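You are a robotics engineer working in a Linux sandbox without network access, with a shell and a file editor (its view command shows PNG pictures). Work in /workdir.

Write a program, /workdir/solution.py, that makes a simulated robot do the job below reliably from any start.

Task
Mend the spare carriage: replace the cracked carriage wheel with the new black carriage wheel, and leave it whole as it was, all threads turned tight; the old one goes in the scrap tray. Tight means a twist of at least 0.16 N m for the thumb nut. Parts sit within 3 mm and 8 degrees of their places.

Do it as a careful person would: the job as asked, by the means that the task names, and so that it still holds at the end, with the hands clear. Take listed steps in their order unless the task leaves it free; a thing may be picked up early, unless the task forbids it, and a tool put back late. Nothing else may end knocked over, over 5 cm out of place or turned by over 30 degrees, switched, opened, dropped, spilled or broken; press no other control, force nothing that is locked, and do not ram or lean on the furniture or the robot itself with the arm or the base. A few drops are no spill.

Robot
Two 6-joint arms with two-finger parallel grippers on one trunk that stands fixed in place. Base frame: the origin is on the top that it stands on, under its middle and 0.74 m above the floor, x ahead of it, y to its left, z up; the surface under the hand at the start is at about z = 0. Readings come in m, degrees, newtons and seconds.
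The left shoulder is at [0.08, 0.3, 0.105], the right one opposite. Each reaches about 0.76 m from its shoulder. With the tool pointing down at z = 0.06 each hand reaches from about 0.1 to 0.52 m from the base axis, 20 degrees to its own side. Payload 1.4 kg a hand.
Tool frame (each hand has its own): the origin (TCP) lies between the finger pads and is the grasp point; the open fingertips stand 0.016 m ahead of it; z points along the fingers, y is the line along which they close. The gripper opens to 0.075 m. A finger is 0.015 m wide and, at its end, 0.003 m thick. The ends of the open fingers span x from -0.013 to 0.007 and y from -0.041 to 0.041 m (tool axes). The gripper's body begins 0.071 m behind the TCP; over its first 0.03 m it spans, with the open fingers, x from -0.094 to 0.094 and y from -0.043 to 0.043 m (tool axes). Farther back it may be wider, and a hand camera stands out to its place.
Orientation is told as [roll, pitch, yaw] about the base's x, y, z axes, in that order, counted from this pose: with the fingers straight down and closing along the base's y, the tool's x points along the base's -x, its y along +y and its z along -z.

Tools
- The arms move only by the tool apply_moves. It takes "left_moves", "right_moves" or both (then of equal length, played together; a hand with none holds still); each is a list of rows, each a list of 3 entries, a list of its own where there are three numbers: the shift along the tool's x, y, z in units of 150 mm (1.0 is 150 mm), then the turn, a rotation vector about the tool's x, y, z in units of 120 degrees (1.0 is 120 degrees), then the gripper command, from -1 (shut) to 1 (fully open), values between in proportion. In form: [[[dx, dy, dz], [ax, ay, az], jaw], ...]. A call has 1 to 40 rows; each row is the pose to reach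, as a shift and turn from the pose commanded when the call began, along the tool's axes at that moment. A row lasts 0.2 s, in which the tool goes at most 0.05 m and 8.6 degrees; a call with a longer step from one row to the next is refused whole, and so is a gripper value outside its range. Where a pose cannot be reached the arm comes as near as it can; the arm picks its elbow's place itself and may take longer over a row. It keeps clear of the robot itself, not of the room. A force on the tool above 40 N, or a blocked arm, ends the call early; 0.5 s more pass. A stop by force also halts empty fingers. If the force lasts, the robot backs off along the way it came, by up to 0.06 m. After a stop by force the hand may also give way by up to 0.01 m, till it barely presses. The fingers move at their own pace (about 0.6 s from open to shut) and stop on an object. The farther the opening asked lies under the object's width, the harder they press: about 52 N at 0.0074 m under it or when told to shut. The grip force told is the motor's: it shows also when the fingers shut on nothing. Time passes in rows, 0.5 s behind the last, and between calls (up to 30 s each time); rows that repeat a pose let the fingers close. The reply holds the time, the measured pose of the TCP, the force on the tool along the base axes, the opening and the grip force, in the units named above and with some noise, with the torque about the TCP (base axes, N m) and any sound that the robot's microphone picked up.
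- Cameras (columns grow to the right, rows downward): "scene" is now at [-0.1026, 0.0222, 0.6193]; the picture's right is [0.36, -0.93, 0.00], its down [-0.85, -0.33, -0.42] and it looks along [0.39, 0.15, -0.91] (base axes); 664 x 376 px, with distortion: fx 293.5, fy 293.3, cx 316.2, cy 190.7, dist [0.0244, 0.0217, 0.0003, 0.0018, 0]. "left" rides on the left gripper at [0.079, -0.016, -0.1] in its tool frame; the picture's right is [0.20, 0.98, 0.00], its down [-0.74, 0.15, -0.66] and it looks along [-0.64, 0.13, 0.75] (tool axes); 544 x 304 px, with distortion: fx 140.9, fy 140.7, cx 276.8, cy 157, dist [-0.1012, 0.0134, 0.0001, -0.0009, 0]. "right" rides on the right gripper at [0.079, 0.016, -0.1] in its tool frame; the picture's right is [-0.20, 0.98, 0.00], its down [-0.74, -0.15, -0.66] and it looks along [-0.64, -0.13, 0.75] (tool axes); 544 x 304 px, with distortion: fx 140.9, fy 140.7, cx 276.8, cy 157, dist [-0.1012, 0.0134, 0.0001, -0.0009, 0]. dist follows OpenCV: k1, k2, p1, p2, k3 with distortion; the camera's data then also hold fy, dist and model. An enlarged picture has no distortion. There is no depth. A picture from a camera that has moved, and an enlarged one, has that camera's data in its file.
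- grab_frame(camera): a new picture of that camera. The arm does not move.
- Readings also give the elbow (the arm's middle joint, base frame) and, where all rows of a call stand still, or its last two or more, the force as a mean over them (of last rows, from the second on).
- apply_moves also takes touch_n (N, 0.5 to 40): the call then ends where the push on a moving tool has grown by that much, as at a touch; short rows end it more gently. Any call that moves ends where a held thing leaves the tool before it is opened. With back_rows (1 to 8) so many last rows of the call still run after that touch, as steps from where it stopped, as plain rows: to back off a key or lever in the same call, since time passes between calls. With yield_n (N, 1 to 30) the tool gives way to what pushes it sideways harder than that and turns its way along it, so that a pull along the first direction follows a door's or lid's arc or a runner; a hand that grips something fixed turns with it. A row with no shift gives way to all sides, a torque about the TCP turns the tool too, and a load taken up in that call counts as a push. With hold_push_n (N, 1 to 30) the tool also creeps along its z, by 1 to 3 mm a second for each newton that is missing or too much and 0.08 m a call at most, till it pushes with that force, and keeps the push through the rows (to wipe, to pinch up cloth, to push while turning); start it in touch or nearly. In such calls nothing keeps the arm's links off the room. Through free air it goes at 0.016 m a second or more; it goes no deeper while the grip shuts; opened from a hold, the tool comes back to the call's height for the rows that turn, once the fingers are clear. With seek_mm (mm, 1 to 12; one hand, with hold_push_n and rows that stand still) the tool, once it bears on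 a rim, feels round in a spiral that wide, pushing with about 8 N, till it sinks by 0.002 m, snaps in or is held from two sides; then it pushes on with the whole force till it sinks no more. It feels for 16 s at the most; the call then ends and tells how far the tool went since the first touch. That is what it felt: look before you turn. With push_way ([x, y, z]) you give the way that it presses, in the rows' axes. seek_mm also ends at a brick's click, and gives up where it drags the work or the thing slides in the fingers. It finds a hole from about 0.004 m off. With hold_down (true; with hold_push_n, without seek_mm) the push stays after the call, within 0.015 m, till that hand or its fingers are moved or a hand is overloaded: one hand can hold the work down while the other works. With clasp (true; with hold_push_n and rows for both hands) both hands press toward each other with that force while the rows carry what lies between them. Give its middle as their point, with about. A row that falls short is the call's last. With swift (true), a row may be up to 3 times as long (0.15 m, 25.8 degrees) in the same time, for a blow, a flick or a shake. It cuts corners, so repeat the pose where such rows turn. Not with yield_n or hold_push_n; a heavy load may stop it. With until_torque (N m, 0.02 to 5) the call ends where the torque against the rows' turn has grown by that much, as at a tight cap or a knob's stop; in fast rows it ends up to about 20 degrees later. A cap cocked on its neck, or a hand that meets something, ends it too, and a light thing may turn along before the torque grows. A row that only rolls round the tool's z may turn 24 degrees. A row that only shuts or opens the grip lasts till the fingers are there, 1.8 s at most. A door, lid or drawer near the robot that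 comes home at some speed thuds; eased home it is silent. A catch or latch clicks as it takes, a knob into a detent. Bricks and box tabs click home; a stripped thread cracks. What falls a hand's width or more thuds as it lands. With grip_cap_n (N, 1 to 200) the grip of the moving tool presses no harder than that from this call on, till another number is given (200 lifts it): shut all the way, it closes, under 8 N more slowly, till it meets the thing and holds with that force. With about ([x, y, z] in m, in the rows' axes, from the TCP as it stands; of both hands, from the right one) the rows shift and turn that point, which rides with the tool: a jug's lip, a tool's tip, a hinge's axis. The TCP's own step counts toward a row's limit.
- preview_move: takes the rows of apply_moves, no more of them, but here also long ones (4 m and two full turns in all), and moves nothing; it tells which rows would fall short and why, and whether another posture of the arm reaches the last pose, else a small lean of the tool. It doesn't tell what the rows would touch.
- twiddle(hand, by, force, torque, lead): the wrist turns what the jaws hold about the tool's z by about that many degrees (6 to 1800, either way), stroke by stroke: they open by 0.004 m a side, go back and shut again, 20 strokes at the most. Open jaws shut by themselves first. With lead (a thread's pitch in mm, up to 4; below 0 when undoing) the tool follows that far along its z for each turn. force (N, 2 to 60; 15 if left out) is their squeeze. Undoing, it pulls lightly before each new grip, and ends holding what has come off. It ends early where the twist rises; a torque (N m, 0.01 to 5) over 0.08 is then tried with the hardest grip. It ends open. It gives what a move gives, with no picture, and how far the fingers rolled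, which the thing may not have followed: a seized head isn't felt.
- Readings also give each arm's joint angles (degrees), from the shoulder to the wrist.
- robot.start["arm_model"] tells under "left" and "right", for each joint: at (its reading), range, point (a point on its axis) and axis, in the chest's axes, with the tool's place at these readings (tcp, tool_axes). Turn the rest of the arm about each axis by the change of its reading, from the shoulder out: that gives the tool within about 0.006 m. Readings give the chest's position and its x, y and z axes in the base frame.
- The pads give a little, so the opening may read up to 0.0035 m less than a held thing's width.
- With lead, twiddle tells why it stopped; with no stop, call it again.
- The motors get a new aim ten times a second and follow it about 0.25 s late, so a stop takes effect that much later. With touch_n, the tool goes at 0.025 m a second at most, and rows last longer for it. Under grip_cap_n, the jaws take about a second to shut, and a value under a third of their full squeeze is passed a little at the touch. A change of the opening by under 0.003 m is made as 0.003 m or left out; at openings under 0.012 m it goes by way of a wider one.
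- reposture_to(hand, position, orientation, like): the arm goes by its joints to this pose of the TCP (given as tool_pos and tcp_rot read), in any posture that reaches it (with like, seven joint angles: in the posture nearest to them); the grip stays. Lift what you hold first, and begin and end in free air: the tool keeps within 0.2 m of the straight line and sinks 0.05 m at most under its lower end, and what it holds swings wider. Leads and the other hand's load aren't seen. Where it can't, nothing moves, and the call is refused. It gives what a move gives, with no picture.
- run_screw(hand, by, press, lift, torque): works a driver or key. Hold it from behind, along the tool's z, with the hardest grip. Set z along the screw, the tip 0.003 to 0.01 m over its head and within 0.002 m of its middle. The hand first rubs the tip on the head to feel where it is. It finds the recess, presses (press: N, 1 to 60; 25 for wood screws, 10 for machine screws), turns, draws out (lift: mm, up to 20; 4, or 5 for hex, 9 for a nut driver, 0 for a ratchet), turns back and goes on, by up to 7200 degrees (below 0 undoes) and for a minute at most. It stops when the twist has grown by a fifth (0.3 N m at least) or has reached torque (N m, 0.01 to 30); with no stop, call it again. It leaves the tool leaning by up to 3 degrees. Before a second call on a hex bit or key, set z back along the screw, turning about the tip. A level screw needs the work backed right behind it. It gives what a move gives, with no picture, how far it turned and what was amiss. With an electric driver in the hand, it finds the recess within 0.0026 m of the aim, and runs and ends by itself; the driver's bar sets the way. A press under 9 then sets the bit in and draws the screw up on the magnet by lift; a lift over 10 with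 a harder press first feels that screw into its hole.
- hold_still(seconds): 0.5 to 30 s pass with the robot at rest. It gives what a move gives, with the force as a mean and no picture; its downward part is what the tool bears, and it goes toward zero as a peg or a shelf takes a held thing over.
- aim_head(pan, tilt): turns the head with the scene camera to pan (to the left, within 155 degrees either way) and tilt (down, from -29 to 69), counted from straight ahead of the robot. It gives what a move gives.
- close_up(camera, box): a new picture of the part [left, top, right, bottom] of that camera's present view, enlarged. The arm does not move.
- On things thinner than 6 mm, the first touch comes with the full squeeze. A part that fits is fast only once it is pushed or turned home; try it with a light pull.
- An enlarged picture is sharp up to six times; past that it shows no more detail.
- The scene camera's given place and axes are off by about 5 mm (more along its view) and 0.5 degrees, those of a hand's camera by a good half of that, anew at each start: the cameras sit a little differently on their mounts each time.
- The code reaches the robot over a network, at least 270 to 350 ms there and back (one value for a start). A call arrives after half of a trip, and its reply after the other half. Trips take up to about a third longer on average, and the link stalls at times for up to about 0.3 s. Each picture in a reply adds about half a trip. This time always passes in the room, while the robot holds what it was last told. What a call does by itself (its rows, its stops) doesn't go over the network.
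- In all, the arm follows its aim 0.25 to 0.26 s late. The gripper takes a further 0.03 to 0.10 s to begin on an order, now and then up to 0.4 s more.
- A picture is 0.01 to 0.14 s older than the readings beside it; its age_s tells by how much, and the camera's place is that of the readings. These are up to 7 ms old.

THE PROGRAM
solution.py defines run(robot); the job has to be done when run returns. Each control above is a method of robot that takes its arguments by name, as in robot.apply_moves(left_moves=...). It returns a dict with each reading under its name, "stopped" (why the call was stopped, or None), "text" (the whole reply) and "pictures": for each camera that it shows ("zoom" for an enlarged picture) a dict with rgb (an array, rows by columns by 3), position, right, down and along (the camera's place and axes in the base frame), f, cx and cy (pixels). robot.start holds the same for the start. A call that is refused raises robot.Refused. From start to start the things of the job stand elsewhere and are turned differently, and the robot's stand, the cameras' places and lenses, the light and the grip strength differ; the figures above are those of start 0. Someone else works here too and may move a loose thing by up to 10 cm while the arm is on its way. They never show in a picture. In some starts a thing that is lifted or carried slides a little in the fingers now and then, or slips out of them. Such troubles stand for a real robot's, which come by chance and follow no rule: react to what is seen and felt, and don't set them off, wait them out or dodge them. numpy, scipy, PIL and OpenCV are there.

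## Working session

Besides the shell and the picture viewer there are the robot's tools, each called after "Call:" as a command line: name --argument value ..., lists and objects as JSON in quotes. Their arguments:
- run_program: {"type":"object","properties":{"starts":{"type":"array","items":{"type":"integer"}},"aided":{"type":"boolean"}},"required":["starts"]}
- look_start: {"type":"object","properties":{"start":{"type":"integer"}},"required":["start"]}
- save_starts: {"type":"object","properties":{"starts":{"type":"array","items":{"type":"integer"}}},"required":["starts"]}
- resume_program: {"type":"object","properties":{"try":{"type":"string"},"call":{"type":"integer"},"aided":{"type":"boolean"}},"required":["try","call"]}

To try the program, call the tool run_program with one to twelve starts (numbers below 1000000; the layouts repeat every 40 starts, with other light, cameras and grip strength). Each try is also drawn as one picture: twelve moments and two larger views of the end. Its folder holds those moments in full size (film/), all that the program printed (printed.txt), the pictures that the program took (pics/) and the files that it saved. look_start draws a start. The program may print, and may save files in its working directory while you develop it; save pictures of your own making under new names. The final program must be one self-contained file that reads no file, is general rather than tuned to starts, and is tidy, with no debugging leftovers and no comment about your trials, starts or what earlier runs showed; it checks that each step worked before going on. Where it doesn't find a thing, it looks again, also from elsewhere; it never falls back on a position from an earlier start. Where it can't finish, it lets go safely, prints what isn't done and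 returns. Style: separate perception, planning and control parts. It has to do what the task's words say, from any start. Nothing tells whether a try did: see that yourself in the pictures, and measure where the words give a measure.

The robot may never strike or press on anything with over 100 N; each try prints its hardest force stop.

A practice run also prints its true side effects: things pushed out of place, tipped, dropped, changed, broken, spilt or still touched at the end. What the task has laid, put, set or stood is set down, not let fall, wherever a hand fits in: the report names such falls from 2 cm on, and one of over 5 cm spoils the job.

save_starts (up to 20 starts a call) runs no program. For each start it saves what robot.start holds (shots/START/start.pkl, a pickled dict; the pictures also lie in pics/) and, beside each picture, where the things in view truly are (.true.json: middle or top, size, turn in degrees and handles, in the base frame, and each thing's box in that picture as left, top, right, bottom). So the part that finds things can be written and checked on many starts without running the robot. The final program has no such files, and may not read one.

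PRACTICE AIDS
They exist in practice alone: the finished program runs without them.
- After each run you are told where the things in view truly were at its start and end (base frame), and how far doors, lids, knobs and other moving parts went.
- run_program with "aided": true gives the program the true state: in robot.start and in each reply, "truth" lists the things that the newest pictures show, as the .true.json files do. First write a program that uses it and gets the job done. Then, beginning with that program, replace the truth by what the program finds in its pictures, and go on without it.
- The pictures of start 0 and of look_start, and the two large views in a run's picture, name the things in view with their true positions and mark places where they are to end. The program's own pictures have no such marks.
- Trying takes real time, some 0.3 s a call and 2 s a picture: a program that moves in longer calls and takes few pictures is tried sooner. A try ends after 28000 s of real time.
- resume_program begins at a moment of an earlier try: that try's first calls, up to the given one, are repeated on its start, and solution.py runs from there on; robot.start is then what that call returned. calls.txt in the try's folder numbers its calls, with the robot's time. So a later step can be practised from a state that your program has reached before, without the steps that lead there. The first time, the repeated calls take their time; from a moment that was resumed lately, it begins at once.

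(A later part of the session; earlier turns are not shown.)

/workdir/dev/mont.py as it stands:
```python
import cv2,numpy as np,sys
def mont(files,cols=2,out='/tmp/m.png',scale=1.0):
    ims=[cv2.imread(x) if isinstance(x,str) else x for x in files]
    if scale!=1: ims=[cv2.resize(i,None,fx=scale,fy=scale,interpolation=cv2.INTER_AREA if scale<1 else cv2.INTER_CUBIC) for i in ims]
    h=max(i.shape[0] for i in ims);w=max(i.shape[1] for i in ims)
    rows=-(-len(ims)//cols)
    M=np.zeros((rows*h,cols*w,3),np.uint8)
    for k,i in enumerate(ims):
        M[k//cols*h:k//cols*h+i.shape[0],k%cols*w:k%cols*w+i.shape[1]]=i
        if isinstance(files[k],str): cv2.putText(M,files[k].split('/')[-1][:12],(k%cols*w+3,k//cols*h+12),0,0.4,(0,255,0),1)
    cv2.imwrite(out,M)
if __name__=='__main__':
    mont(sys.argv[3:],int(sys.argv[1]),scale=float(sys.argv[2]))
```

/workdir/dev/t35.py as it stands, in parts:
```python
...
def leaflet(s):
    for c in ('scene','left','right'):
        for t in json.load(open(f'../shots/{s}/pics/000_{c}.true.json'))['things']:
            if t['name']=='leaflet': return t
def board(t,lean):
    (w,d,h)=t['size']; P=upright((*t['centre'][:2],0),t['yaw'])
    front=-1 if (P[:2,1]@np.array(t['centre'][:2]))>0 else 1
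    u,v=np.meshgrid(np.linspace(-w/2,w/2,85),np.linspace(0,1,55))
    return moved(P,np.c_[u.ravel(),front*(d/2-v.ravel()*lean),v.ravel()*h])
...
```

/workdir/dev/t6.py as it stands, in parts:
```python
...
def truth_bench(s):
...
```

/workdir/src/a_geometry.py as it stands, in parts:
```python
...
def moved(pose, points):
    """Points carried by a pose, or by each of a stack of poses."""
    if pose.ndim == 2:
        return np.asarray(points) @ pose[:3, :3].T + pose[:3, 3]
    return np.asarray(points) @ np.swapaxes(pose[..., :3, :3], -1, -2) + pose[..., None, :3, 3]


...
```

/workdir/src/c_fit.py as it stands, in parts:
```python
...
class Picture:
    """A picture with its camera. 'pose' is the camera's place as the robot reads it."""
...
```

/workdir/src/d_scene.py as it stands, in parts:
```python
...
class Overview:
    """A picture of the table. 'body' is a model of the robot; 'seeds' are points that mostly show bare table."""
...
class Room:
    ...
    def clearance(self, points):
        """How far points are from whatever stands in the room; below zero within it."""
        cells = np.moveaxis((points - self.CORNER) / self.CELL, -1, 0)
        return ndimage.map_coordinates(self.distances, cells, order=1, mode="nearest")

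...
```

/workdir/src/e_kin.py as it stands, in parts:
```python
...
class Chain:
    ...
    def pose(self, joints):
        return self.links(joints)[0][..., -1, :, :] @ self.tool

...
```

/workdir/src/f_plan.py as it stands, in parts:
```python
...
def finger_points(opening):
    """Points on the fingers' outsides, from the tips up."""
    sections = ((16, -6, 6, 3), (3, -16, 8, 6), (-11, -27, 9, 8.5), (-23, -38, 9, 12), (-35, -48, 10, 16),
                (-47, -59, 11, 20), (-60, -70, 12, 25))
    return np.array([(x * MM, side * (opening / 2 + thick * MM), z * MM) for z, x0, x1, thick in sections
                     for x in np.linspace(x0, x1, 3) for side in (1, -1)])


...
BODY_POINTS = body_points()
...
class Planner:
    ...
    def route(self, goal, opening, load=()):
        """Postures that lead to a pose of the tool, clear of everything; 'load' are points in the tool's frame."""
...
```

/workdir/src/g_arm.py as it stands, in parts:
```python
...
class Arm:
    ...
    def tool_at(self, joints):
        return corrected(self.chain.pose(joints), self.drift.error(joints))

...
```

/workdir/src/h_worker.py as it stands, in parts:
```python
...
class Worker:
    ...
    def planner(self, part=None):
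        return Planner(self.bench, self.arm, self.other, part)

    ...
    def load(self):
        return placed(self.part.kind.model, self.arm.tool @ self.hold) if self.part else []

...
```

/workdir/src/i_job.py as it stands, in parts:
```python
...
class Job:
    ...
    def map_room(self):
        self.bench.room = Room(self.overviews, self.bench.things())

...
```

```bash
cd /workdir; cat dev/t6.py | head -60; head -40 runs/023_start148/log.txt; head -20 runs/023_start148/calls.txt; cat src/d_scene.py
```

```text
"""offline planner test on saved starts"""
from lib import *
class R: pass
def truth_bench(s):
    st=pickle.load(open(f'../shots/{s}/start.pkl','rb'))
    T=[t for c in ('scene','left','right') for t in json.load(open(f'../shots/{s}/pics/000_{c}.true.json'))['things']]
    r=R(); r.start=st; job=Job(r); b=job.bench
    top=[t for t in T if t['name']=='top plate'][0]
    b.set_carriage(upright([*top['centre'][:2],0],top['yaw']+90)@shift(.002),0)
    w=[t for t in T if t['name'][0]=='b' and t['centre'][2]<.01]; tr=[t for t in T if t['name']=='scrap tray' and 'centre' in t]
    if w: b.new_wheel.place,b.new_wheel.pose='table',upright([*w[0]['centre'][:2],0])
    if tr: b.tray.place,b.tray.pose='table',upright([*tr[0]['centre'][:2],0],tr[0]['yaw']+(90 if tr[0]['size'][0]<tr[0]['size'][1] else 0))
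    pic=Picture(st['pictures']['scene'])
    job.overviews=[Overview(pic,pic.pose,[e for w in job.workers for e in w.arm.chain.body(w.arm.joints)])]; job.map_room()
    job.workers.sort(key=lambda worker: np.linalg.norm(b.carriage[:2, 3] - worker.arm.chain.foot))
    return job
def lean_of(g): return round(float(np.degrees(np.arctan2(g[0,2],-g[2,2]))))
if __name__=='__main__':
  for s in map(int,sys.argv[1:]):
    job=truth_bench(s); b=job.bench; t0=time.time(); out=[]
    for step,part in job.steps():
        place={'remove':'table','scrap':'tray','install':'carriage'}[step.__name__]
        txt=''
        if part.kind is NUT_KIND and place=='table':
            k=job.workers[0].planner(part).strokes(); txt='S-- ' if k is None else f'S{k.lean}/{k.high-k.low:.0f} '
        if part.place=='lost' or (place=='tray' and b.tray.place=='lost'): out.append('??'); part.place=place if place!='tray' else 'lost'; continue
        ts=[job.plan_transfer(part,place,w,job.workers[0]) for w in (job.workers if part.kind in (NEW_WHEEL_KIND,CRACKED_WHEEL_KIND) else job.workers[:1])]
        out.append(txt+'|'.join('--' if t is None else f'{lean_of(t.grip)}:{t.cost:.1f}' for t in ts))
        ts=[t for t in ts if t]
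        part.place=place
        if ts: part.pose=ts[0].end
        elif place!='carriage': part.place='lost'
    print(s,job.workers[0].arm.side,f'{time.time()-t0:.0f}s',', '.join(out),flush=True)
   0    0.0  > survey 
   3    1.7    examine carriage [363. 216.   0.] 0.98 376 [383.4 218.3 0.0 h-45 t0.0]
   4    1.7    examine scrap tray [543. 288.   0.] 0.93 28 [566.3 328.3 0.0 h46 t0.0]
   5    1.7    examine new wheel [ 234. -318.    0.] 0.08 7 [246.3 -325.5 0.0 h0 t0.0]
   6    1.7    examine new wheel [174. 279.   0.] 1.00 92 [177.9 281.4 0.0 h-0 t0.0]
   9    8.8    examine scrap tray [543. 285.   0.] 1.00 22 [567.8 331.5 0.0 h44 t0.0]
  12   12.7    examine scrap tray [543. 288.   0.] 0.46 21 [542.7 303.7 0.0 h46 t0.0]
  14   12.7    > rest left
  14   12.7      > travel left [320.0 295.4 350.0 h179 t50.0] 0.075
  17   23.8    > rest right
  17   23.8      > travel right [312.3 -237.2 350.0 h-166 t50.0] 0.075
  23   31.3    examine scrap tray [564. 336.   0.] 0.86 86 [566.0 325.9 0.0 h46 t0.0]
  23   31.3    > rest left
  23   31.3    > rest right
  25   34.7    > rest left
  25   34.7    > rest right
  27   37.3  carriage [383.4 218.3 0.0 h-45 t0.0] cracked [-40.   0.] tray [566.0 325.9 0.0 h46 t0.0] wheel [177.9 281.4 0.0 h-0 t0.0]
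  27   37.3  > remove  thumb nut(carriage 0.0)
  27   37.3    > rest right
  27   37.3    > unscrew left thumb nut(carriage 0.0) S0/-100..80
  27   37.3      > close_in left thumb nut(carriage 0.0) [0.0 0.0 20.0 h180 t0.0] [0.0 0.0 0.0 h-100 t0.0]
  27   37.3        > travel left [355.4 246.8 129.0 h80 t0.0] 0.047
  29   44.3        fit carriage 0.97 350 d [-2.2  3.5 -0.2] [ 0.8 -0.9 -0.4] sd [0.2 0.1 0.3] [0.2 0.4 0.2]
  29   44.3        > travel left [355.3 246.9 99.0 h80 t0.0] 0.047
  31   47.0        fit carriage 0.98 337 d [-0.9  1.9  0.7] [ 0.2 -0.1  0.1] sd [0.2 0.1 0.2] [0.2 0.3 0.1]
  33   48.6        fit carriage 0.96 316 d [-1.7 -0.8 -1.7] [-0.1  0.6  0.2] sd [0.2 0.1 0.2] [0.2 0.4 0.1]
  34   53.2        settled [-1.5  0.  -1.9] [0.  0.5 0.2] sag [-0.  -0.1 -0.  -0.   0.1 -0.1]
  35   53.2        fit carriage 0.97 293 d [ 1.9 -0.   1.4] [ 0.1 -0.3 -0.1] sd [0.3 0.1 0.2] [0.2 0.4 0.1]
  36   57.4        settled [-1.3 -0.  -0.2] [-0.2  0.1 -0. ] sag [ 0.  -0.  -0.1 -0.1  0.1 -0.1]
  37   57.4      fit carriage 0.97 302 d [ 0.5 -0.6  0.2] [ 0.  -0.1 -0.2] sd [0.2 0.1 0.2] [0.2 0.4 0.1]
  38   57.4      fit thumbnut 0.97 60 d [-0.  -0.1  0.2] [-0.5 -0.2 -0. ] sd [0.2 0.2 0.3] [0.7 0.6 0. ]
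  38   57.4      lift 0.191 believed 0.0
  39   66.5      turned True tool [354.8 249.4 73.5 h-102 t0.2] F [3.1, 0.7, 0.8] T -0.05 o 28.5
  40   69.7      swung None tool [355.1 245.9 72.9 h81 t0.3] F [4.7, 0.0, 1.0] T 0.07 o 47.2
  41   73.2      turned True tool [354.3 249.2 73.1 h-103 t0.4] F [3.5, 1.3, 0.1] T -0.03 o 28.1
  42   76.5      swung None tool [354.1 245.8 73.2 h80 t0.2] F [3.9, -0.3, 0.4] T 0.05 o 47.2
  43   80.1      turned True tool [355.0 249.4 73.8 h-102 t0.3] F [2.9, 0.7, 0.8] T -0.08 o 28.1
  44   83.3      swung None tool [355.4 246.3 74.8 h81 t0.2] F [4.0, -0.6, 0.3] T 0.04 o 47.2
  45   86.8      turned True tool [354.9 249.3 74.8 h-103 t0.4] F [2.4, 1.9, 0.4] T -0.05 o 28.1
  46   90.0      swung None tool [355.7 246.4 75.6 h81 t0.1] F [3.7, -1.1, 0.6] T 0.05 o 47.2
1 1.7 s aim_head
2 2.0 s grab_frame
3 2.7 s close_up
4 5.1 s close_up
5 6.2 s close_up
6 6.8 s close_up
7 8.8 s aim_head
8 9.3 s grab_frame
9 9.9 s close_up
10 12.7 s aim_head
11 13.0 s grab_frame
12 13.6 s close_up
13 15.2 s close_up
14 15.8 s close_up
15 17.3 s apply_moves
16 18.3 s reposture_to
17 23.8 s apply_moves
18 25.0 s apply_moves
19 26.0 s reposture_to
20 29.7 s apply_moves


# ======================================================================
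# Perception: the scene
# ======================================================================

def close_up(robot, camera, wide, points, margin=10, least=90, most=380):
    """An enlarged picture of the part of a camera's view that holds points (in its frame)."""
    size = np.array([wide.width, wide.height], float)
    pixels = np.clip(wide.project(points), 0, size)
    low, high = pixels.min(0) - margin, pixels.max(0) + margin
    half = np.clip(((high - low) / size).max() * size[0], least, most) * size / size[0] / 2
    middle = np.clip((low + high) / 2, half, size - half)
    box = [int(round(v)) for v in (*(middle - half), *(middle + half))]
    return Picture(robot.close_up(camera=camera, box=box)["pictures"]["zoom"])


def on_level(eye, ray, z):
    """Where a ray from the eye meets a height."""
    return eye + ray * (z - eye[2]) / min(ray[2], -1e-6)


class Overview:
    """A picture of the table. 'body' is a model of the robot; 'seeds' are points that mostly show bare table."""

    BEFORE_THE_TRUNK = np.array([(x, y, 0.0) for x in np.arange(0.09, 0.26, 0.01) for y in np.arange(-0.18, 0.181, 0.01)])

    def __init__(self, picture, camera, body, seeds=BEFORE_THE_TRUNK):
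        self.picture, self.to_camera = picture, inverse(camera)
        self.body = placed(body, self.to_camera)
        self.hidden = picture.outline(self.body) > 0
        logs = picture.logs(cv2.GaussianBlur(picture.rgb, (0, 0), 0.8))
        steep = np.hypot(*np.gradient(logs, axis=(0, 1))).max(-1)
        seeds, shown = self.pixels(seeds)
        seeds = tuple(index[shown | ~shown.any()] for index in seeds)
        table = np.median(logs[seeds], 0)
        self.tint = logs - table
        warmth = (self.tint @ (1, 0, -1)) / max(table[0] - table[2], 0.2)
        plain = (np.abs(warmth) < 0.5) & (np.abs(self.tint @ (1, -2, 1)) < 0.13) & ~self.hidden
        plain &= steep < max(0.03, 4.0 * np.median(steep[seeds]))
        self.plain = cv2.morphologyEx(plain.astype(np.uint8), cv2.MORPH_OPEN, np.ones((5, 5), np.uint8)) > 0
        labels = cv2.connectedComponents(self.plain.astype(np.uint8), connectivity=4)[1]
        self.table = self.plain & np.isin(labels, np.flatnonzero(np.bincount(labels[seeds]) > 15))

    def pixels(self, points):
        """Row and column of points, and whether the picture shows them."""
        points = moved(self.to_camera, points)
        pixels = self.picture.project(points)
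        u, v = np.clip(pixels, 0, (self.picture.width - 1, self.picture.height - 1)).round().astype(int).T
        return (v, u), self.picture.inside(pixels) & (points[:, 2] > 0.05) & ~self.hidden[v, u]

    def outline(self, model, margin=0):
        mask = self.picture.outline(placed(model, self.to_camera))
        return cv2.dilate(mask, np.ones((2 * margin + 1,) * 2, np.uint8)) > 0

    def spots(self, kind, known, most=5):
        """Places on the table where a thing of this kind may stand, the likeliest first."""
        weights, step, size, height = kind.look
        cell, corner, cells = 3 * MM, np.array([0.0, -0.75, height]), (275, 500)
        points = corner + cell * np.c_[np.indices(cells).reshape(2, -1).T, np.zeros(np.prod(cells))]
        pixels, shown = self.pixels(points)
        strange = shown & ~(self.plain | self.outline(known + TRUNK, 1))[pixels]
        strength = np.clip((self.tint @ weights - step[0]) / (step[1] - step[0]), 0, 1)[pixels] * strange
        clutter = np.where(shown, strange, 0.5)

        def mean_between(values, inner, outer):
            steps = np.arange(-int(outer / cell), int(outer / cell) + 1) * cell
            radii = np.hypot(*np.meshgrid(steps, steps))
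            ring = ((radii >= inner) & (radii <= outer)).astype(np.float32)
            return cv2.filter2D(values.reshape(cells).astype(np.float32), -1, ring / ring.sum())

        score = mean_between(strength, 0, size) * (1.05 - mean_between(clutter, 1.5 * size + 0.012, 2 * size + 0.03)) ** 2
        score = cv2.GaussianBlur(score, (0, 0), 0.3 * size / cell)
        peaks = np.flatnonzero((score == ndimage.maximum_filter(score, int(3 * size / cell))) & (score > 0.02))
        return list(points[peaks[np.argsort(-score.ravel()[peaks])][:most]] * (1, 1, 0))

    def examine(self, robot, kind, spot, known):
        """Enlarge a spot and fit the kind's model there; gives the fit and the pose on the table."""
        guess = self.to_camera @ upright(spot)
        around = circle_points(kind.radius * 1.25, kind.height / 2, np.linspace(0, 2 * np.pi, 12))
        picture = close_up(robot, "scene", self.picture, moved(guess, around), least=self.picture.width / 6)
        reach = int(min(max(0.017, 0.4 * kind.radius) * picture.focal / guess[2, 3], 75))
        doubt = spread((0.03, 0.03, 0.006), (0.7, 0.7, 0.01 if kind.round else 8.0))
        fit = Fit(picture, kind.model, guess, doubt, self.body + placed(known, self.to_camera)).solve(reach, kind.turns)
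        pose, eye = picture.pose @ fit.pose, picture.pose[:3, 3]
        return fit, upright(on_level(eye, pose[:3, 3] - eye, 0.0), heading(pose))

    def find(self, robot, kind, known, near=None):
        """The fit and pose of a thing of this kind that is not among the known things, or None; 'near' is a pose."""
        spots = self.spots(kind, known)
        if near is not None:
            spots.sort(key=lambda spot: np.linalg.norm(spot[:2] - near[:2, 3]) > 0.16)
        for spot in spots:
            fit, pose = self.examine(robot, kind, spot, known)
            if fit.share > 0.65 and fit.count >= 0.45 * len(fit.samples(fit.pose, with_hidden=True)):
                return fit, pose
        return None


def palest_post(fit):
    """The post whose wheel is the palest in a fit of the whole carriage: the cracked wheel is not black."""
    picture, shades = fit.picture, []
    canvas = picture.paint(np.zeros_like(fit.covered), placed(fit.model, fit.pose), itertools.count(1))
    for post in POSTS:
        tyre = next(k for k, (_, at) in enumerate(fit.model, 1) if np.allclose(at[:3, 3], (*post, WHEEL_SEAT)))
        shown = cv2.erode((canvas == tyre).astype(np.uint8), np.ones((3, 3), np.uint8)) > 0
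        shades.append(np.median(picture.rgb[shown].mean(1)) if shown.sum() > 10 else 0.0)
    return int(np.argmax(shades))


class Room:
    """What the overviews show of the room: where the table is free, and what stands on it.

    Where the table does not show, something is taken to stand, as tall as it may be.
    """

    CELL, CORNER, CELLS = 0.01, np.array([-0.15, -0.85, 0.0]), (111, 171, 41)

    def __init__(self, overviews, known):
        points = self.CORNER + self.CELL * np.indices(self.CELLS).reshape(3, -1).T
        clear, taken, free = (np.zeros(self.CELLS, bool) for _ in range(3))
        for view in overviews:
            pixels, shown = view.pixels(points)
            explained = view.outline(known + TRUNK, 5)
            plain = cv2.dilate(view.plain.astype(np.uint8), np.ones((5, 5), np.uint8)) > 0
            clear |= (shown & (plain | explained)[pixels]).reshape(self.CELLS)
            free |= (shown & view.table[pixels]).reshape(self.CELLS)
            taken |= shown.reshape(self.CELLS)
        solid = taken[..., :1] & ~np.logical_or.accumulate(clear, 2)
        self.distances = self.CELL * (ndimage.distance_transform_edt(~solid) - ndimage.distance_transform_edt(solid))
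        self.elbow_room = self.CELL * ndimage.distance_transform_edt(free[..., 0])

    def clearance(self, points):
        """How far points are from whatever stands in the room; below zero within it."""
        cells = np.moveaxis((points - self.CORNER) / self.CELL, -1, 0)
        return ndimage.map_coordinates(self.distances, cells, order=1, mode="nearest")

    def elbow_room_at(self, points):
        """How far the bare table reaches round points."""
        cells = np.moveaxis((points - self.CORNER)[..., :2] / self.CELL, -1, 0)
        return ndimage.map_coordinates(self.elbow_room, cells, order=1)

    def free_spots(self, radius):
        """Places on the table with that much bare table all round."""
        cells = 2 * np.argwhere(self.elbow_room[::2, ::2] > radius)
        return self.CORNER + self.CELL * np.c_[cells, np.zeros(len(cells))]


class Part:
    """A loose thing. 'seat' is its place in the carriage's frame, 'lift' how far it stands over that.

    'place' is "carriage", "table", "tray", "hand", "astray" (tipped, or on something else) or "lost";
    'pose' is where it was last known to be; 'tried' are the poses of the tool that have not got hold of it.
    """

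    def __init__(self, kind, seat=None):
        self.kind, self.seat, self.pose, self.lift, self.tight = kind, seat, None, 0.0, True
        self.place, self.tried = "lost" if seat is None else "carriage", []

    def regard_on_edge(self):
        """Think of a tipped round part as standing on its edge."""
        self.kind, stand = self.kind.on_edge()
        self.pose = self.pose @ spin("z", bearing(self.pose[2, :2]) - 90.0) @ inverse(stand)


class Bench:
    """Where the things are, as far as that is known. 'shunned' is a model of places where a part could not be put."""

    def __init__(self):
        self.carriage, self.room, self.shunned = None, None, []
        self.tray, self.new_wheel = Part(TRAY_KIND), Part(NEW_WHEEL_KIND)
        self.nuts, self.top_plate = self.on_posts([NUT_KIND] * 3, NUT_SEAT), Part(TOP_PLATE_KIND, shift(z=TOP_PLATE_SEAT))
        self.cracked_wheel, self.spacer, self.parts = None, None, []

    @staticmethod
    def on_posts(kinds, z):
        return [Part(kind, shift(*post, z)) for kind, post in zip(kinds, POSTS)]

    def set_carriage(self, pose, cracked_post):
        wheels = self.on_posts([CRACKED_WHEEL_KIND if k == cracked_post else NEW_WHEEL_KIND for k in range(3)], WHEEL_SEAT)
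        spacers = self.on_posts([SPACER_KIND] * 3, SPACER_SEAT)
        self.carriage, self.cracked_wheel, self.spacer = pose, wheels[cracked_post], spacers[cracked_post]
        self.new_wheel.seat = self.cracked_wheel.seat
        self.parts = [self.tray, self.new_wheel, *wheels, *spacers, self.top_plate, *self.nuts]

    def pose_of(self, part, like=None):
        """A part's pose; a round one may be thought of as turned like another pose."""
        pose = self.carriage @ shift(z=part.lift) @ part.seat if part.place == "carriage" else part.pose
        return turned_like(pose, like) if part.kind.round and like is not None else pose

    def note_found(self, part, pose):
        """Note where a lost part lies: scrapped, flat on the table and on its own, or astray."""
        in_tray = np.abs(moved(inverse(self.tray.pose) @ pose, part.kind.point)) < (*(TRAY_HALF - 10 * MM), TRAY_RIM)
        alone = Boxes(self.things()).clearance(moved(pose, part.kind.footprint)).min() > 5 * MM
        if part is self.cracked_wheel and in_tray.all():
            part.place, part.pose = "tray", pose
        elif alone and tilt(pose) < 12.0 and pose[2, 3] < 7 * MM:
            part.place, part.pose = "table", upright(pose[:3, 3] * (1, 1, 0), heading(pose))
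        else:
            part.place, part.pose = "astray", pose

    def over_nest(self, points, margin=0.0):
        """Whether any of the points is over the carriage's nest."""
        return bool(self.parts) and (np.abs(moved(inverse(self.carriage), points)[:, :2]) < NEST_HALF + margin).all(1).any()

    def carriage_model(self, unsure=None, without=None):
        """The carriage as it is now, in its own frame; the edges of an unsure part are not to be trusted."""
        def model(part):
            faint = part is unsure or part.kind in (SPACER_KIND, CRACKED_WHEEL_KIND)
            return masked(part.kind.model) if faint else part.kind.model

        return make_carriage([(model(part), shift(z=part.lift) @ part.seat) for part in self.parts
                              if part.place == "carriage" and part is not without])

    def things_like(self, kind):
        """A model of the known parts that might be taken for one of this kind."""
        return [entry for part in self.parts if part.kind.width == kind.width and part.place not in ("lost", "hand")
                for entry in placed(part.kind.model, self.pose_of(part))]

    def strays(self):
        """A model of the parts that lie astray."""
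        return [entry for part in self.parts if part.place == "astray" for entry in placed(part.kind.model, part.pose)]

    def things_over(self, z, without=None):
        """A model of what reaches over a height."""
        return [(piece, at) for piece, at in self.things(without) if moved(at, piece.hull)[:, 2].max() > z]

    def things(self, without=None, hollow=False):
        """A model of all that is known on the table; 'hollow' gives the tray as its walls."""
        model = placed(NEST + self.carriage_model(without=without), self.carriage) if self.parts else []
        for part in self.parts:
            if part.place in ("table", "tray", "astray") and part is not without:
                model += placed(TRAY_WALLS if hollow and part is self.tray else part.kind.model, part.pose)
        return model
```

```bash
cd /workdir/dev; ls ../runs/023_start148/pics | head -20; cat lib.py | head -30; grep -n "HAND_BODY\|BACK_OF_HAND\|LINK_RADIUS\|ELBOW_RADIUS" ../src/b_models.py; sed -n '/^HAND_BODY/,/^$/p' ../src/b_models.py; python3 - <<'E'
import json
for s in (28,12,23,14,4):
    for c in ('scene','left','right'):
        T=[t for t in json.load(open(f'../shots/{s}/pics/000_{c}.true.json'))['things'] if t['name']=='leaflet']
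        if T: print(s,c,T[0]); break
E
```

```text
000_left.json
000_left.png
000_right.json
000_right.png
000_scene.json
000_scene.png
002_scene.json
002_scene.png
003_zoom.json
003_zoom.png
004_zoom.json
004_zoom.png
005_zoom.json
005_zoom.png
006_zoom.json
006_zoom.png
009_scene.json
009_scene.png
010_zoom.json
010_zoom.png
import glob,pickle,json,sys,time
_src=''.join(open(f).read() for f in sorted(glob.glob('/workdir/src/*.py')))
exec(compile(_src,'all','exec'))
from mont import mont
np.set_printoptions(precision=2,suppress=True,linewidth=200)
def read_pose(r,side):
    return frame(Rotation.from_euler('xyz',r[side+'_tcp_rot'],degrees=True).as_matrix()@FINGERS_DOWN,r[side+'_tool_pos'])
def true_carriage(T):
    nuts=np.array([x['centre'] for x in T if x['name']=='thumb nut']); yaw=[x['yaw'] for x in T if x['name']=='top plate'][0]+90
    c=nuts.mean(0)[:2]-spin('z',yaw)[:2,:2]@POSTS.mean(0)
    return upright([*c,0],yaw)
def draw(fit,pose=None,scale=1,gain=1):
    pose=fit.pose if pose is None else pose
    im=np.clip(fit.picture.rgb[:,:,::-1]*gain,0,255).astype(np.uint8).copy()
    im=cv2.resize(im,None,fx=scale,fy=scale,interpolation=cv2.INTER_CUBIC)
    cs,_=cv2.findContours(cv2.resize(fit.covered,None,fx=scale,fy=scale),cv2.RETR_LIST,cv2.CHAIN_APPROX_SIMPLE); cv2.drawContours(im,cs,-1,(255,0,255),1)
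    rows=fit.samples(pose)
    if len(rows):
        px,n=fit.in_picture(rows,pose); off,m=fit.nearest_edges(rows,px,n,2)
        for p,o,k in zip(px,off,m):
            q=((p+0.5)*scale-0.5)*16
            cv2.circle(im,(int(q[0]),int(q[1])),16,(0,255,0) if k>.3 and abs(o)<1.3 else (0,0,255),-1,cv2.LINE_AA,4)
    cv2.putText(im,f'{fit.share:.2f} {fit.count}',(3,im.shape[0]-5),0,0.45,(0,255,255),1)
    return im
33:FINGERTIP, BACK_OF_HAND, LINK_RADIUS, ELBOW_RADIUS = 16 * MM, (-0.044, 0.0, -0.11), 0.05, 0.08
214:HAND_BODY = [make_box(-0.094, 0.012, 0.05, -0.13, -0.071), make_box(0.012, 0.094, 0.03, -0.115, -0.071),
HAND_BODY = [make_box(-0.094, 0.012, 0.05, -0.13, -0.071), make_box(0.012, 0.094, 0.03, -0.115, -0.071),
             make_box(-0.07, 0.012, 0.06, -0.071, -0.03), make_box(-0.04, 0.01, 0.048, -0.03, FINGERTIP)]
TRUNK = [(Drum(0.055, 0.0, 0.05), np.eye(4)), (Drum(0.03, 0.05, 0.45), spin("y", -11))] + [
    entry for y in (-0.3, 0.3) for entry in ((make_box(-0.045, 0.045, 0.105, 0.0, 0.015), shift(0.06, y)),
                                             (Drum(0.055, 0.0, 0.12), shift(0.08, y)))]
NEST = model_of(make_box(-NEST_HALF[0], NEST_HALF[0], NEST_HALF[1], 0.0, 8 * MM))
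TRAY_WALLS = [(make_box(half - 7 * MM, half, other, 0.0, TRAY_RIM), spin("z", turn))
              for (half, other), turns in ((TRAY_HALF, (0, 180)), (TRAY_HALF[::-1], (90, 270))) for turn in turns]
BASE = make_base()
NEW_WHEEL = make_wheel("dark")
CRACKED_WHEEL = make_wheel("any")
TOP_PLATE = make_top_plate()
NUT, LOOSE_NUT = make_nut("any"), make_nut("dark")
SPACER = model_of(Drum(8 * MM, 0.0, SPACER_HEIGHT, "any", [circle(4.5 * MM, SPACER_HEIGHT, "any", count=24)], 64))
LOOSE_SPACER = model_of(Drum(8 * MM, 0.0, SPACER_HEIGHT, "any", [circle(4.5 * MM, SPACER_HEIGHT, "dark")], 48, glare=99.0))

28 scene {'name': 'leaflet', 'centre': [0.532, 0.041, 0.133], 'size': [0.42, 0.193, 0.265], 'yaw': -130.0, 'tilt': 0, 'foot_top_z': [0.0, 0.265], 'box': [342, 50, 513, 226]}
12 scene {'name': 'leaflet', 'centre': [0.491, 0.019, 0.133], 'size': [0.42, 0.193, 0.265], 'yaw': -142.0, 'tilt': 0, 'foot_top_z': [0.0, 0.265], 'box': [274, 6, 444, 220]}
23 scene {'name': 'leaflet', 'centre': [0.512, 0.028, 0.133], 'size': [0.42, 0.193, 0.265], 'yaw': -132.0, 'tilt': 0, 'foot_top_z': [0.0, 0.265], 'box': [307, 51, 453, 213]}
14 scene {'name': 'leaflet', 'centre': [0.544, 0.005, 0.133], 'size': [0.42, 0.193, 0.265], 'yaw': -138.0, 'tilt': 0, 'foot_top_z': [0.0, 0.265], 'box': [373, 64, 579, 275]}
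4 scene {'name': 'leaflet', 'centre': [0.502, -0.023, 0.133], 'size': [0.42, 0.193, 0.265], 'yaw': -131.0, 'tilt': 0, 'foot_top_z': [0.0, 0.265], 'box': [314, -5, 521, 212]}
```

```bash
cd /workdir; sed -n 14,26p runs/023_start148/calls.txt; ls runs/023_start148; ls runs/023_start148/film; cat dev/trace.py | head -70
```

```text
14 15.8 s close_up
15 17.3 s apply_moves
16 18.3 s reposture_to
17 23.8 s apply_moves
18 25.0 s apply_moves
19 26.0 s reposture_to
20 29.7 s apply_moves
21 31.3 s aim_head
22 31.7 s grab_frame
23 32.3 s close_up
24 34.7 s aim_head
25 35.1 s grab_frame
26 37.3 s aim_head
calls.txt
f0003_scene.jpg
f0004_scene.jpg
f0005_scene.jpg
f0006_scene.jpg
f0009_scene.jpg
f0012_scene.jpg
f0023_scene.jpg
f0203_topplate.jpg
f0209_topplate.jpg
f0217_topplate.jpg
f0224_spacer.jpg
f0230_spacer.jpg
f0237_spacer.jpg
f0245_crackedwheel.jpg
f0253_crackedwheel.jpg
f0254_scraptray.jpg
f0262_crackedwheel.jpg
f0265_newwheel.jpg
f0267_newwheel.jpg
f0270_newwheel.jpg
f0274_newwheel.jpg
f0277_newwheel.jpg
f0280_newwheel.jpg
f0283_newwheel.jpg
f0287_newwheel.jpg
f0292_newwheel.jpg
f0294_spacer.jpg
f0296_spacer.jpg
f0298_spacer.jpg
f0301_spacer.jpg
f0305_spacer.jpg
f0308_spacer.jpg
f0311_spacer.jpg
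f0314_spacer.jpg
f0318_spacer.jpg
f0321_spacer.jpg
f0325_spacer.jpg
f0328_spacer.jpg
f0332_spacer.jpg
f0337_spacer.jpg
f0339_topplate.jpg
f0341_topplate.jpg
f0344_topplate.jpg
f0348_topplate.jpg
f0351_topplate.jpg
f0354_topplate.jpg
f0357_topplate.jpg
f0361_topplate.jpg
f0366_topplate.jpg
f0437_thumbnut.jpg
f0440_thumbnutX.jpg
f0441_thumbnutX.jpg
f0442_thumbnutX.jpg
f0443_thumbnutX.jpg
f0444_thumbnutX.jpg
film
film.png
log.txt
pics
printed.txt
room0012.png
room0027.png
sends.txt
solution.py
survey.pkl
00_0s.png
01_32s.png
02_66s.png
03_122s.png
04_208s.png
05_294s.png
06_465s.png
07_605s.png
08_747s.png
09_929s.png
10_1092s.png
11_1344s.png


import pickle, time, traceback
np.set_printoptions(precision=1,suppress=True,linewidth=220)
_LOG=open('log.txt','w'); _S={'calls':0,'t':0.0,'pic':0,'depth':0,'truth':None,'F':{}}
def log(*a):
    print('%4d %6.1f'%(_S['calls'],_S['t']),'  '*_S['depth'],*[round(float(x),3) if isinstance(x,(float,np.floating)) else x for x in a],file=_LOG,flush=True)
class _Spy:
    def __init__(s,r): s.r=r; s.start=r.start; s.Refused=r.Refused
    def __getattr__(s,name):
        def call(**k):
            _S['calls']+=1
            r=getattr(s.r,name)(**k); _S['t']=r.get('time_s',_S['t'])
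            if r.get('truth'): _S['truth']=r['truth']
            for side in ('left','right'):
                if side+'_ft_force' in r: _S['F'][side]=r[side+'_ft_force']
            t=r.get('text',''); 
            if r.get('stopped'): log('!! STOP',name,r['stopped'])
            for l in t.split('\n'):
                if any(w in l.lower() for w in ('sound','heard','thud','crack','click','short')) and 'truth' not in l: log('!! TEXT',l[:200])
            return r
        return call
def _name(x):
    if isinstance(x,Part): return '%s(%s %.1f)'%(x.kind.name,x.place,x.lift*1e3)
    if isinstance(x,Kind): return x.name
    if isinstance(x,Strokes): return 'S%d/%.0f..%.0f'%(x.lean,x.low,x.high)
    if isinstance(x,Transfer): return 'T(cost %.1f lean %d end %s)'%(x.cost,round(np.degrees(np.arctan2(x.grip[0,2],-x.grip[2,2]))),_name(x.end))
    if isinstance(x,np.ndarray) and x.shape==(4,4): return '[%.1f %.1f %.1f h%.0f t%.1f]'%(*(x[:3,3]*1e3),heading(x),min(tilt(x),180-tilt(x)))
    if isinstance(x,(float,np.floating)): return '%.4g'%x
    if isinstance(x,(int,str,bool)) or x is None: return str(x)
    return ''
def _wrap(cls,name,after=None,enter=True):
    f=getattr(cls,name)
    def g(self,*a,**k):
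        if enter: log('>',name,self.arm.side if hasattr(self,'arm') else '',*[n for n in map(_name,a) if n])
        _S['depth']+=enter
        try: r=f(self,*a,**k)
        finally: _S['depth']-=enter
        if after: after(self,r,*a,**k)
        return r
    g.__name__=name; setattr(cls,name,g)
def _save(fit,tag):
    im=np.clip(fit.picture.rgb[:,:,::-1],0,255).astype(np.uint8).copy()
    cs,_=cv2.findContours(fit.covered,cv2.RETR_LIST,cv2.CHAIN_APPROX_SIMPLE); cv2.drawContours(im,cs,-1,(255,0,255),1)
    rows=fit.samples(fit.pose)
    if len(rows):
        px,n=fit.in_picture(rows,fit.pose); off,m=fit.nearest_edges(rows,px,n,2)
        for p,o,k in zip(px,off,m): cv2.circle(im,(int(p[0]*16),int(p[1]*16)),16,(0,255,0) if k>.3 and abs(o)<1.3 else (0,0,255),-1,cv2.LINE_AA,4)
    cv2.putText(im,'%d %s %.2f %d'%(_S['calls'],tag,fit.share,fit.count),(3,im.shape[0]-5),0,0.5,(0,255,255),1)
    cv2.imwrite('f%04d_%s.jpg'%(_S['calls'],tag),im)
_KINDS=(TRAY_KIND,TOP_PLATE_KIND,NUT_KIND,SPACER_KIND,NEW_WHEEL_KIND,CRACKED_WHEEL_KIND); _FITS=[]
def _fit(self,fit,model,pose,*a,**k):
    tag=next((k.name.replace(' ','')+('' if k.model is model else 'X') for k in _KINDS if model[0][0] in (k.model[0][0],k.loose[0][0])),'carriage')
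    d=to_twist(inverse(fit.guess)@fit.pose); sd=np.sqrt(np.diag(fit.covariance))
    log('fit',tag,'%.2f'%fit.share,fit.count,*(['q%.2f'%fit.quality()] if tag[-1]=='X' else []),'d',d[:3]*1e3,np.degrees(d[3:]),'sd',sd[:3]*1e3,np.degrees(sd[3:]))
    if fit.share<0.75 or tag not in('carriage','thumbnut'): _save(fit,tag)
def _exam(self,r,robot,kind,spot,known):
    log('examine',kind.name,spot*1e3,'%.2f'%r[0].share,r[0].count,_name(r[1])); _save(r[0],'scene')
def _state(tag):
    def f(self,r,*a,**k):
        arm=self if isinstance(self,Arm) else self.arm
        log(tag,_name(r),'tool',_name(arm.tool),'F',_S['F'].get(arm.side),'T',arm.twist,'o %.1f'%(arm.opening*1e3))
    return f
def _settle(self,r,tool,*a,**k):
    e=pose_error(self.tool,tool); log('settled',e[:3]*1e3,np.degrees(e[3:]),'sag',self.sag)
def _hold(self,r): log('hold',_name(inverse(self.hold)),'part',_name(inverse(self.bench.carriage)@self.arm.tool@self.hold),'o %.1f'%(self.arm.opening*1e3),'F',_S['F'].get(self.arm.side))
def _room(self,r):
    R=self.bench.room; im=np.dstack([np.clip(R.elbow_room*2500,0,255),np.clip(R.distances[...,10]*1500,0,255),(R.distances[...,10]<0)*255]).astype(np.uint8)
    cv2.imwrite('room%04d.png'%_S['calls'],cv2.resize(im[::-1,::-1],None,fx=4,fy=4,interpolation=0))
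def _survey(self,r):
```

```bash
cd /workdir/dev; ls ../runs/023_start148/pics | grep scene; cat picof.py; sed -n 70,110p trace.py; sed -n '/^class Picture/,/^class /p' ../src/c_fit.py | head -40; ls ../shots | tr '\n' ' '
```

```text
000_scene.json
000_scene.png
002_scene.json
002_scene.png
009_scene.json
009_scene.png
012_scene.json
012_scene.png
026_scene.json
026_scene.png
029_scene.json
029_scene.png
031_scene.json
031_scene.png
"""picof.py rundir call... : the picture files of close_up calls"""
import sys,glob,re
d=sys.argv[1]; calls=[int(l.split()[0]) for l in open(d+'/calls.txt') if 'close_up' in l]
z=sorted(glob.glob(d+'/pics/*_zoom.png'),key=lambda p:int(re.search(r'(\d+)_zoom',p).group(1)))
assert len(z)==len(calls),(len(z),len(calls))
print(*[z[calls.index(int(c))] for c in sys.argv[2:]])
def _survey(self,r):
    b=self.bench; log('carriage',_name(b.carriage),'cracked',b.cracked_wheel.seat[:2,3]*1e3,'tray',_name(b.tray.pose),'wheel',_name(b.new_wheel.pose))
    pickle.dump((self.robot.start,b.carriage,b.tray.pose,b.new_wheel.pose,[(v.picture,v.body) for v in self.overviews]) if False else
                dict(carriage=b.carriage,tray=b.tray.pose,wheel=b.new_wheel.pose,dist=b.room.distances.astype(np.float16),elbow=b.room.elbow_room.astype(np.float16)),open('survey.pkl','wb'))
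for n in ('take','set_down','fit_on','unscrew','screw_down','close_in','rest','recover','travel','rise'): _wrap(Worker,n)
_wrap(Worker,'tighten',_state('tightened')); _wrap(Worker,'turn',_state('turned'),False); _wrap(Worker,'swing_back',_state('swung'),False); _wrap(Worker,'pull_free',_state('pulled'),False); _wrap(Eye,'height_over_carriage',lambda s,r,p: log('height %.1f read %.1f'%(r*1e3,s.arm.read[2,3]*1e3)),False); _wrap(Worker,'release',_state('released'),False)
_wrap(Worker,'check_hold',_hold,False); _wrap(Arm,'settle',_settle,False); _wrap(Arm,'press',_state('pressed'),False)
_wrap(Arm,'calibrate',lambda s,r: s.calibrated or log('NOT CALIBRATED',s.side),False)
_wrap(Eye,'fit',_fit,False); _wrap(Eye,'lift_of',lambda s,r,n: log('lift',None if r is None else r*1e3,'believed',n.lift*1e3),False); _wrap(Overview,'examine',_exam,False)
for n in ('remove','scrap','install'): _wrap(Job,n)
def _truths(kind):
    key={'thumb nut':'nut','spacer':'spacer','top plate':'top plate','new wheel':'wheel','cracked wheel':'wheel'}[kind.name]
    return [(t['name'],np.array(t['centre'])*1e3,t.get('tilt')) for t in (_S['truth'] or []) if key in t['name'] and 'centre' in t]
def _seek(s,r,kind,spot,reach):
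    log('seek',kind.name,spot*1e3,reach,'->',None if r is None else (moved(r,kind.height/2*UP)*1e3,r[:3,2].round(2).tolist()),'TRUTH',_truths(kind))
_wrap(Eye,'seek',_seek,False); _wrap(Eye,'sees_on_post',lambda s,r,p: log('on post?',r),False); _wrap(Worker,'look_for',lambda s,r,p,*a: log('looked',_name(p),_name(p.pose)))
_wrap(Eye,'follow',lambda s,r,p: log('follow',r,moved(p.pose,p.kind.height/2*UP)*1e3,p.pose[:3,2].round(2).tolist()),False)
_wrap(Job,'survey',_survey); _wrap(Job,'map_room',_room,False); _wrap(Job,'note',lambda s,r,t: log('!! TROUBLE',str(t)),False)
_send=Arm.send; _D=open('sends.txt','w')
def _send2(self,commands,opening=None,**k):
    before=self.joints; r=_send(self,commands,opening,**k)
    if len(commands) and r:
        import sys
        print(_S['calls'],self.side,sys._getframe(2).f_code.co_name,int(self.jaw==-1),len(commands),*np.r_[before,commands[max(0,len(commands)-3)],commands[-1],self.play,self.sag,self.joints].round(3),file=_D,flush=True)
    return r
Arm.send=_send2
_run=run
def run(robot):
    t=time.process_time()
    try: _run(_Spy(robot))
    except Exception:
        log(traceback.format_exc()); raise
    log('END cpu',time.process_time()-t)
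class Picture:
    """A picture with its camera. 'pose' is the camera's place as the robot reads it."""

    def __init__(self, shot):
        self.rgb = cv2.GaussianBlur(np.asarray(shot["rgb"], np.float32), (0, 0), 0.7)
        self.height, self.width = self.rgb.shape[:2]
        self.focal, self.centre = float(shot["f"]), np.array([shot["cx"], shot["cy"]], float)
        axes = np.array([shot["right"], shot["down"], shot["along"]], float).T
        self.pose = frame(Rotation.from_matrix(axes).as_matrix(), shot["position"])
        self.distortion = np.array(shot.get("dist", np.zeros(5)), float)
        self.floor = 0.06 * float(np.percentile(self.rgb, 80)) + 2.0

    def logs(self, rgb):
        return np.log(rgb + self.floor)

    def soft_logs(self):
        return cv2.GaussianBlur(self.logs(self.rgb), (0, 0), 1.6)

    def project(self, points):
        """Pixels of points given in the camera's frame."""
        flat = points[..., :2] / np.maximum(points[..., 2:], 0.01)
        if self.distortion.any():
            squared = np.minimum((flat ** 2).sum(-1, keepdims=True), 6.0)
            flat = flat * (1 + self.distortion[0] * squared + self.distortion[1] * squared ** 2)
        return flat * self.focal + self.centre

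    def rays(self, pixels):
        """Directions of pixels in the camera's frame."""
        matrix = np.array([[self.focal, 0, self.centre[0]], [0, self.focal, self.centre[1]], [0, 0, 1]])
        flat = cv2.undistortPoints(np.array(pixels, float).reshape(-1, 1, 2), matrix, self.distortion)[:, 0]
        return np.c_[flat, np.ones(len(flat))]

    def inside(self, pixels, margin=0):
        return ((pixels >= margin) & (pixels <= (self.width - 1 - margin, self.height - 1 - margin))).all(-1)

    def colours(self, pixels):
        pixels = np.asarray(pixels, np.float32)
        return cv2.remap(self.rgb, pixels[..., 0], pixels[..., 1], cv2.INTER_LINEAR, borderMode=cv2.BORDER_REPLICATE)

0 1 10 11 12 13 14 15 16 17 18 19 2 20 21 22 23 24 25 26 27 28 29 3 30 31 32 33 34 35 36 37 38 39 4 5 6 7 8 9 
```

```bash
cd /workdir/dev; cat > t36.py <<'E'
"""offline: the first move's clearance from the true leaflet, with the room of a logged run"""
from t35 import *
def load(d,n):
    j=json.load(open(f'{d}/pics/{n}.json')); j['rgb']=cv2.imread(f'{d}/pics/{n}.png')[:,:,::-1]
    return Picture(j)
def first_routes(job):
    out={}
    for w in job.workers:
        out[w.arm.side]=(w,w.planner().route(w.arm.tool_at(w.arm.rest),0.075))
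    return out
def clear_of(w,postures,B):
    tree=spatial.cKDTree(B); pts=np.vstack([BODY_POINTS,finger_points(.075)])
    P=np.vstack([w.arm.joints,postures]); sw=moved(w.arm.chain.pose(P),pts); d=tree.query(sw)[0]
    return P,d.min(1),pts[d.argmin(1)],sw
if __name__=='__main__':
  d='../runs/023_start148'; job=truth_bench(28)
  body=[e for w in job.workers for e in w.arm.chain.body(w.arm.joints)]
  job.overviews=[Overview(p,p.pose,body) for p in (load(d,n) for n in ('002_scene','009_scene','012_scene'))]; job.map_room()
  w,postures=first_routes(job)['right']
  for lean in (0.14,):
    P,dm,which,sw=clear_of(w,postures,board(leaflet(28),lean))
    for p,a,b,s in zip(P,dm,which,sw): print(w.arm.chain.pose(p)[:3,3]*1e3,round(a*1e3),b*1e3,'room',round(job.bench.room.clearance(s).min()*1e3))
E
python3 t36.py; cat ../runs/023_start148/pics/002_scene.json; cd ..; python3 dev/mont.py 2 1 runs/023_start148/pics/002_scene.png runs/023_start148/pics/012_scene.png runs/023_start148/pics/000_right.png runs/023_start148/pics/031_scene.png
```

```text
[ 387.3 -218.2  124.4] 25 [ -30.4   50.  -130. ] room -14
[ 387.5  -218.15  143.82] 25 [ -51.6   50.  -130. ] room -12
[ 386.54 -218.36  163.38] 24 [-29.   62.5 -60. ] room -10
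[ 384.42 -218.83  183.  ] 12 [-70.   62.5 -60. ] room -7
[ 381.12 -219.59  202.61] 17 [-59.   57.5 -47. ] room 1
[ 376.63 -220.64  222.14] 34 [-48.   53.5 -35. ] room 8
[ 370.95 -221.99  241.51] 50 [-38.   49.5 -23. ] room 14
[ 364.08 -223.66  260.65] 65 [-16.   43.5   3. ] room 21
[ 356.04 -225.65  279.47] 76 [-6.  40.5 16. ] room 30
[ 346.82 -227.97  297.89] 90 [-6.  40.5 16. ] room 41
[ 336.45 -230.62  315.84] 106 [-6.  40.5 16. ] room 38
[ 324.95 -233.61  333.23] 125 [-6.  40.5 16. ] room 33
[ 312.34 -236.94  350.  ] 145 [-6.  40.5 16. ] room 30
[ 312.34 -236.94  350.  ] 145 [-6.  40.5 16. ] room 30
{"position": [-0.0893, 0.0, 0.6278], "right": [-0.0002, -1.0, 0.0], "down": [-0.8485, 0.0002, -0.5292], "along": [0.5292, -0.0001, -0.8485], "f": 283.7, "cx": 316.2, "cy": 190.7, "fy": 283.4, "dist": [0.0244, 0.0217, 0.0003, 0.0018, 0], "model": "radial", "age_s": 0.125}
```

View /tmp/m.png

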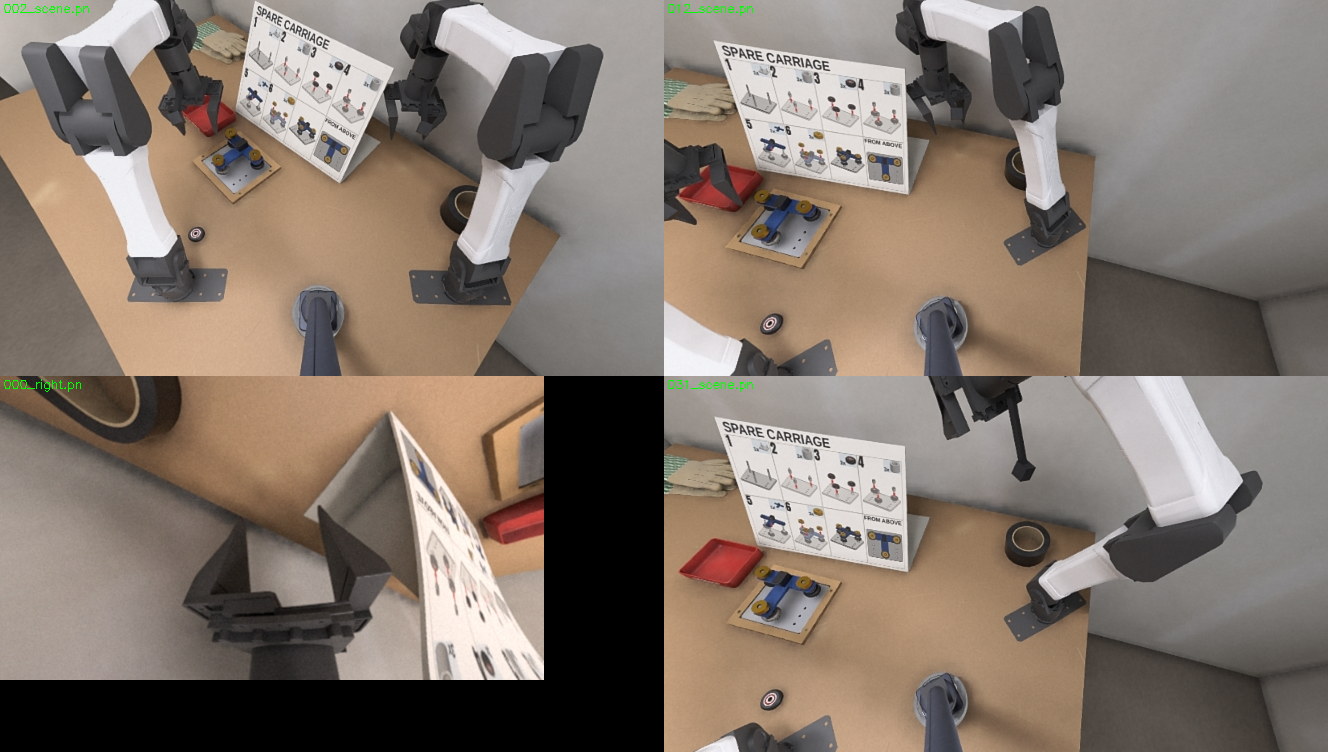

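```bash
cd /workdir/dev; cat > t37.py <<'E'
"""offline: first move's clearance from the true leaflet in all layouts, open and narrow fingers"""
from t35 import *
def clear_of(w,postures,B,opening):
    tree=spatial.cKDTree(B); pts=np.vstack([BODY_POINTS,finger_points(opening)])
    P=np.vstack([w.arm.joints,postures]); P=np.vstack([np.linspace(a,b,4)[:-1] for a,b in zip(P,P[1:])])
    sw=moved(w.arm.chain.pose(P),pts); d=tree.query(sw)[0]
    return round(d[0].min()*1e3),round(d.min()*1e3)
for s in range(40):
    t=leaflet(s)
    if t is None: print(s,'no leaflet'); continue
    try: job=truth_bench(s)
    except Exception as e: print(s,'err',e); continue
    B=board(t,.14); out=[]
    for w in sorted(job.workers,key=lambda w:w.arm.side):
        for o in (.075,.015):
            out.append(clear_of(w,w.planner().route(w.arm.tool_at(w.arm.rest),o),B,o))
    print(s,out,flush=True)
E
time python3 t37.py
```

```text
0 no leaflet
1 [(111, 111), (111, 111), (51, 51), (51, 51)]
2 no leaflet
3 no leaflet
4 [(173, 173), (173, 173), (59, 59), (60, 60)]
5 no leaflet
6 [(16, 16), (16, 16), (282, 282), (282, 282)]
7 [(252, 252), (252, 252), (159, 159), (159, 159)]
8 no leaflet
9 no leaflet
10 [(207, 207), (212, 212), (56, 56), (56, 56)]
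11 [(293, 293), (293, 293), (15, 15), (15, 15)]
12 [(158, 158), (159, 159), (36, 30), (36, 30)]
13 no leaflet
14 [(189, 189), (189, 189), (10, 8), (10, 8)]
15 [(149, 149), (149, 149), (47, 47), (47, 47)]
16 no leaflet
17 no leaflet
18 no leaflet
19 [(257, 257), (257, 257), (69, 69), (69, 69)]
20 [(145, 145), (145, 145), (75, 71), (75, 73)]
21 [(213, 213), (216, 216), (131, 131), (131, 131)]
22 [(210, 210), (215, 215), (62, 62), (62, 62)]
23 [(145, 145), (145, 145), (16, 16), (16, 16)]
24 [(175, 175), (175, 175), (67, 67), (67, 67)]
25 no leaflet
26 [(176, 176), (176, 176), (51, 39), (51, 50)]
27 [(186, 186), (186, 186), (44, 38), (44, 41)]
28 [(148, 148), (148, 148), (25, 8), (25, 22)]
29 [(254, 254), (258, 258), (62, 47), (62, 60)]
30 [(240, 240), (240, 240), (57, 53), (57, 57)]
31 no leaflet
32 no leaflet
33 [(160, 160), (165, 165), (58, 58), (58, 58)]
34 no leaflet
35 no leaflet
36 no leaflet
37 no leaflet
38 [(197, 197), (197, 197), (89, 88), (89, 88)]
39 [(196, 196), (196, 196), (23, 6), (23, 19)]
real	0m20.907s
user	0m23.195s
sys	0m0.304s
```

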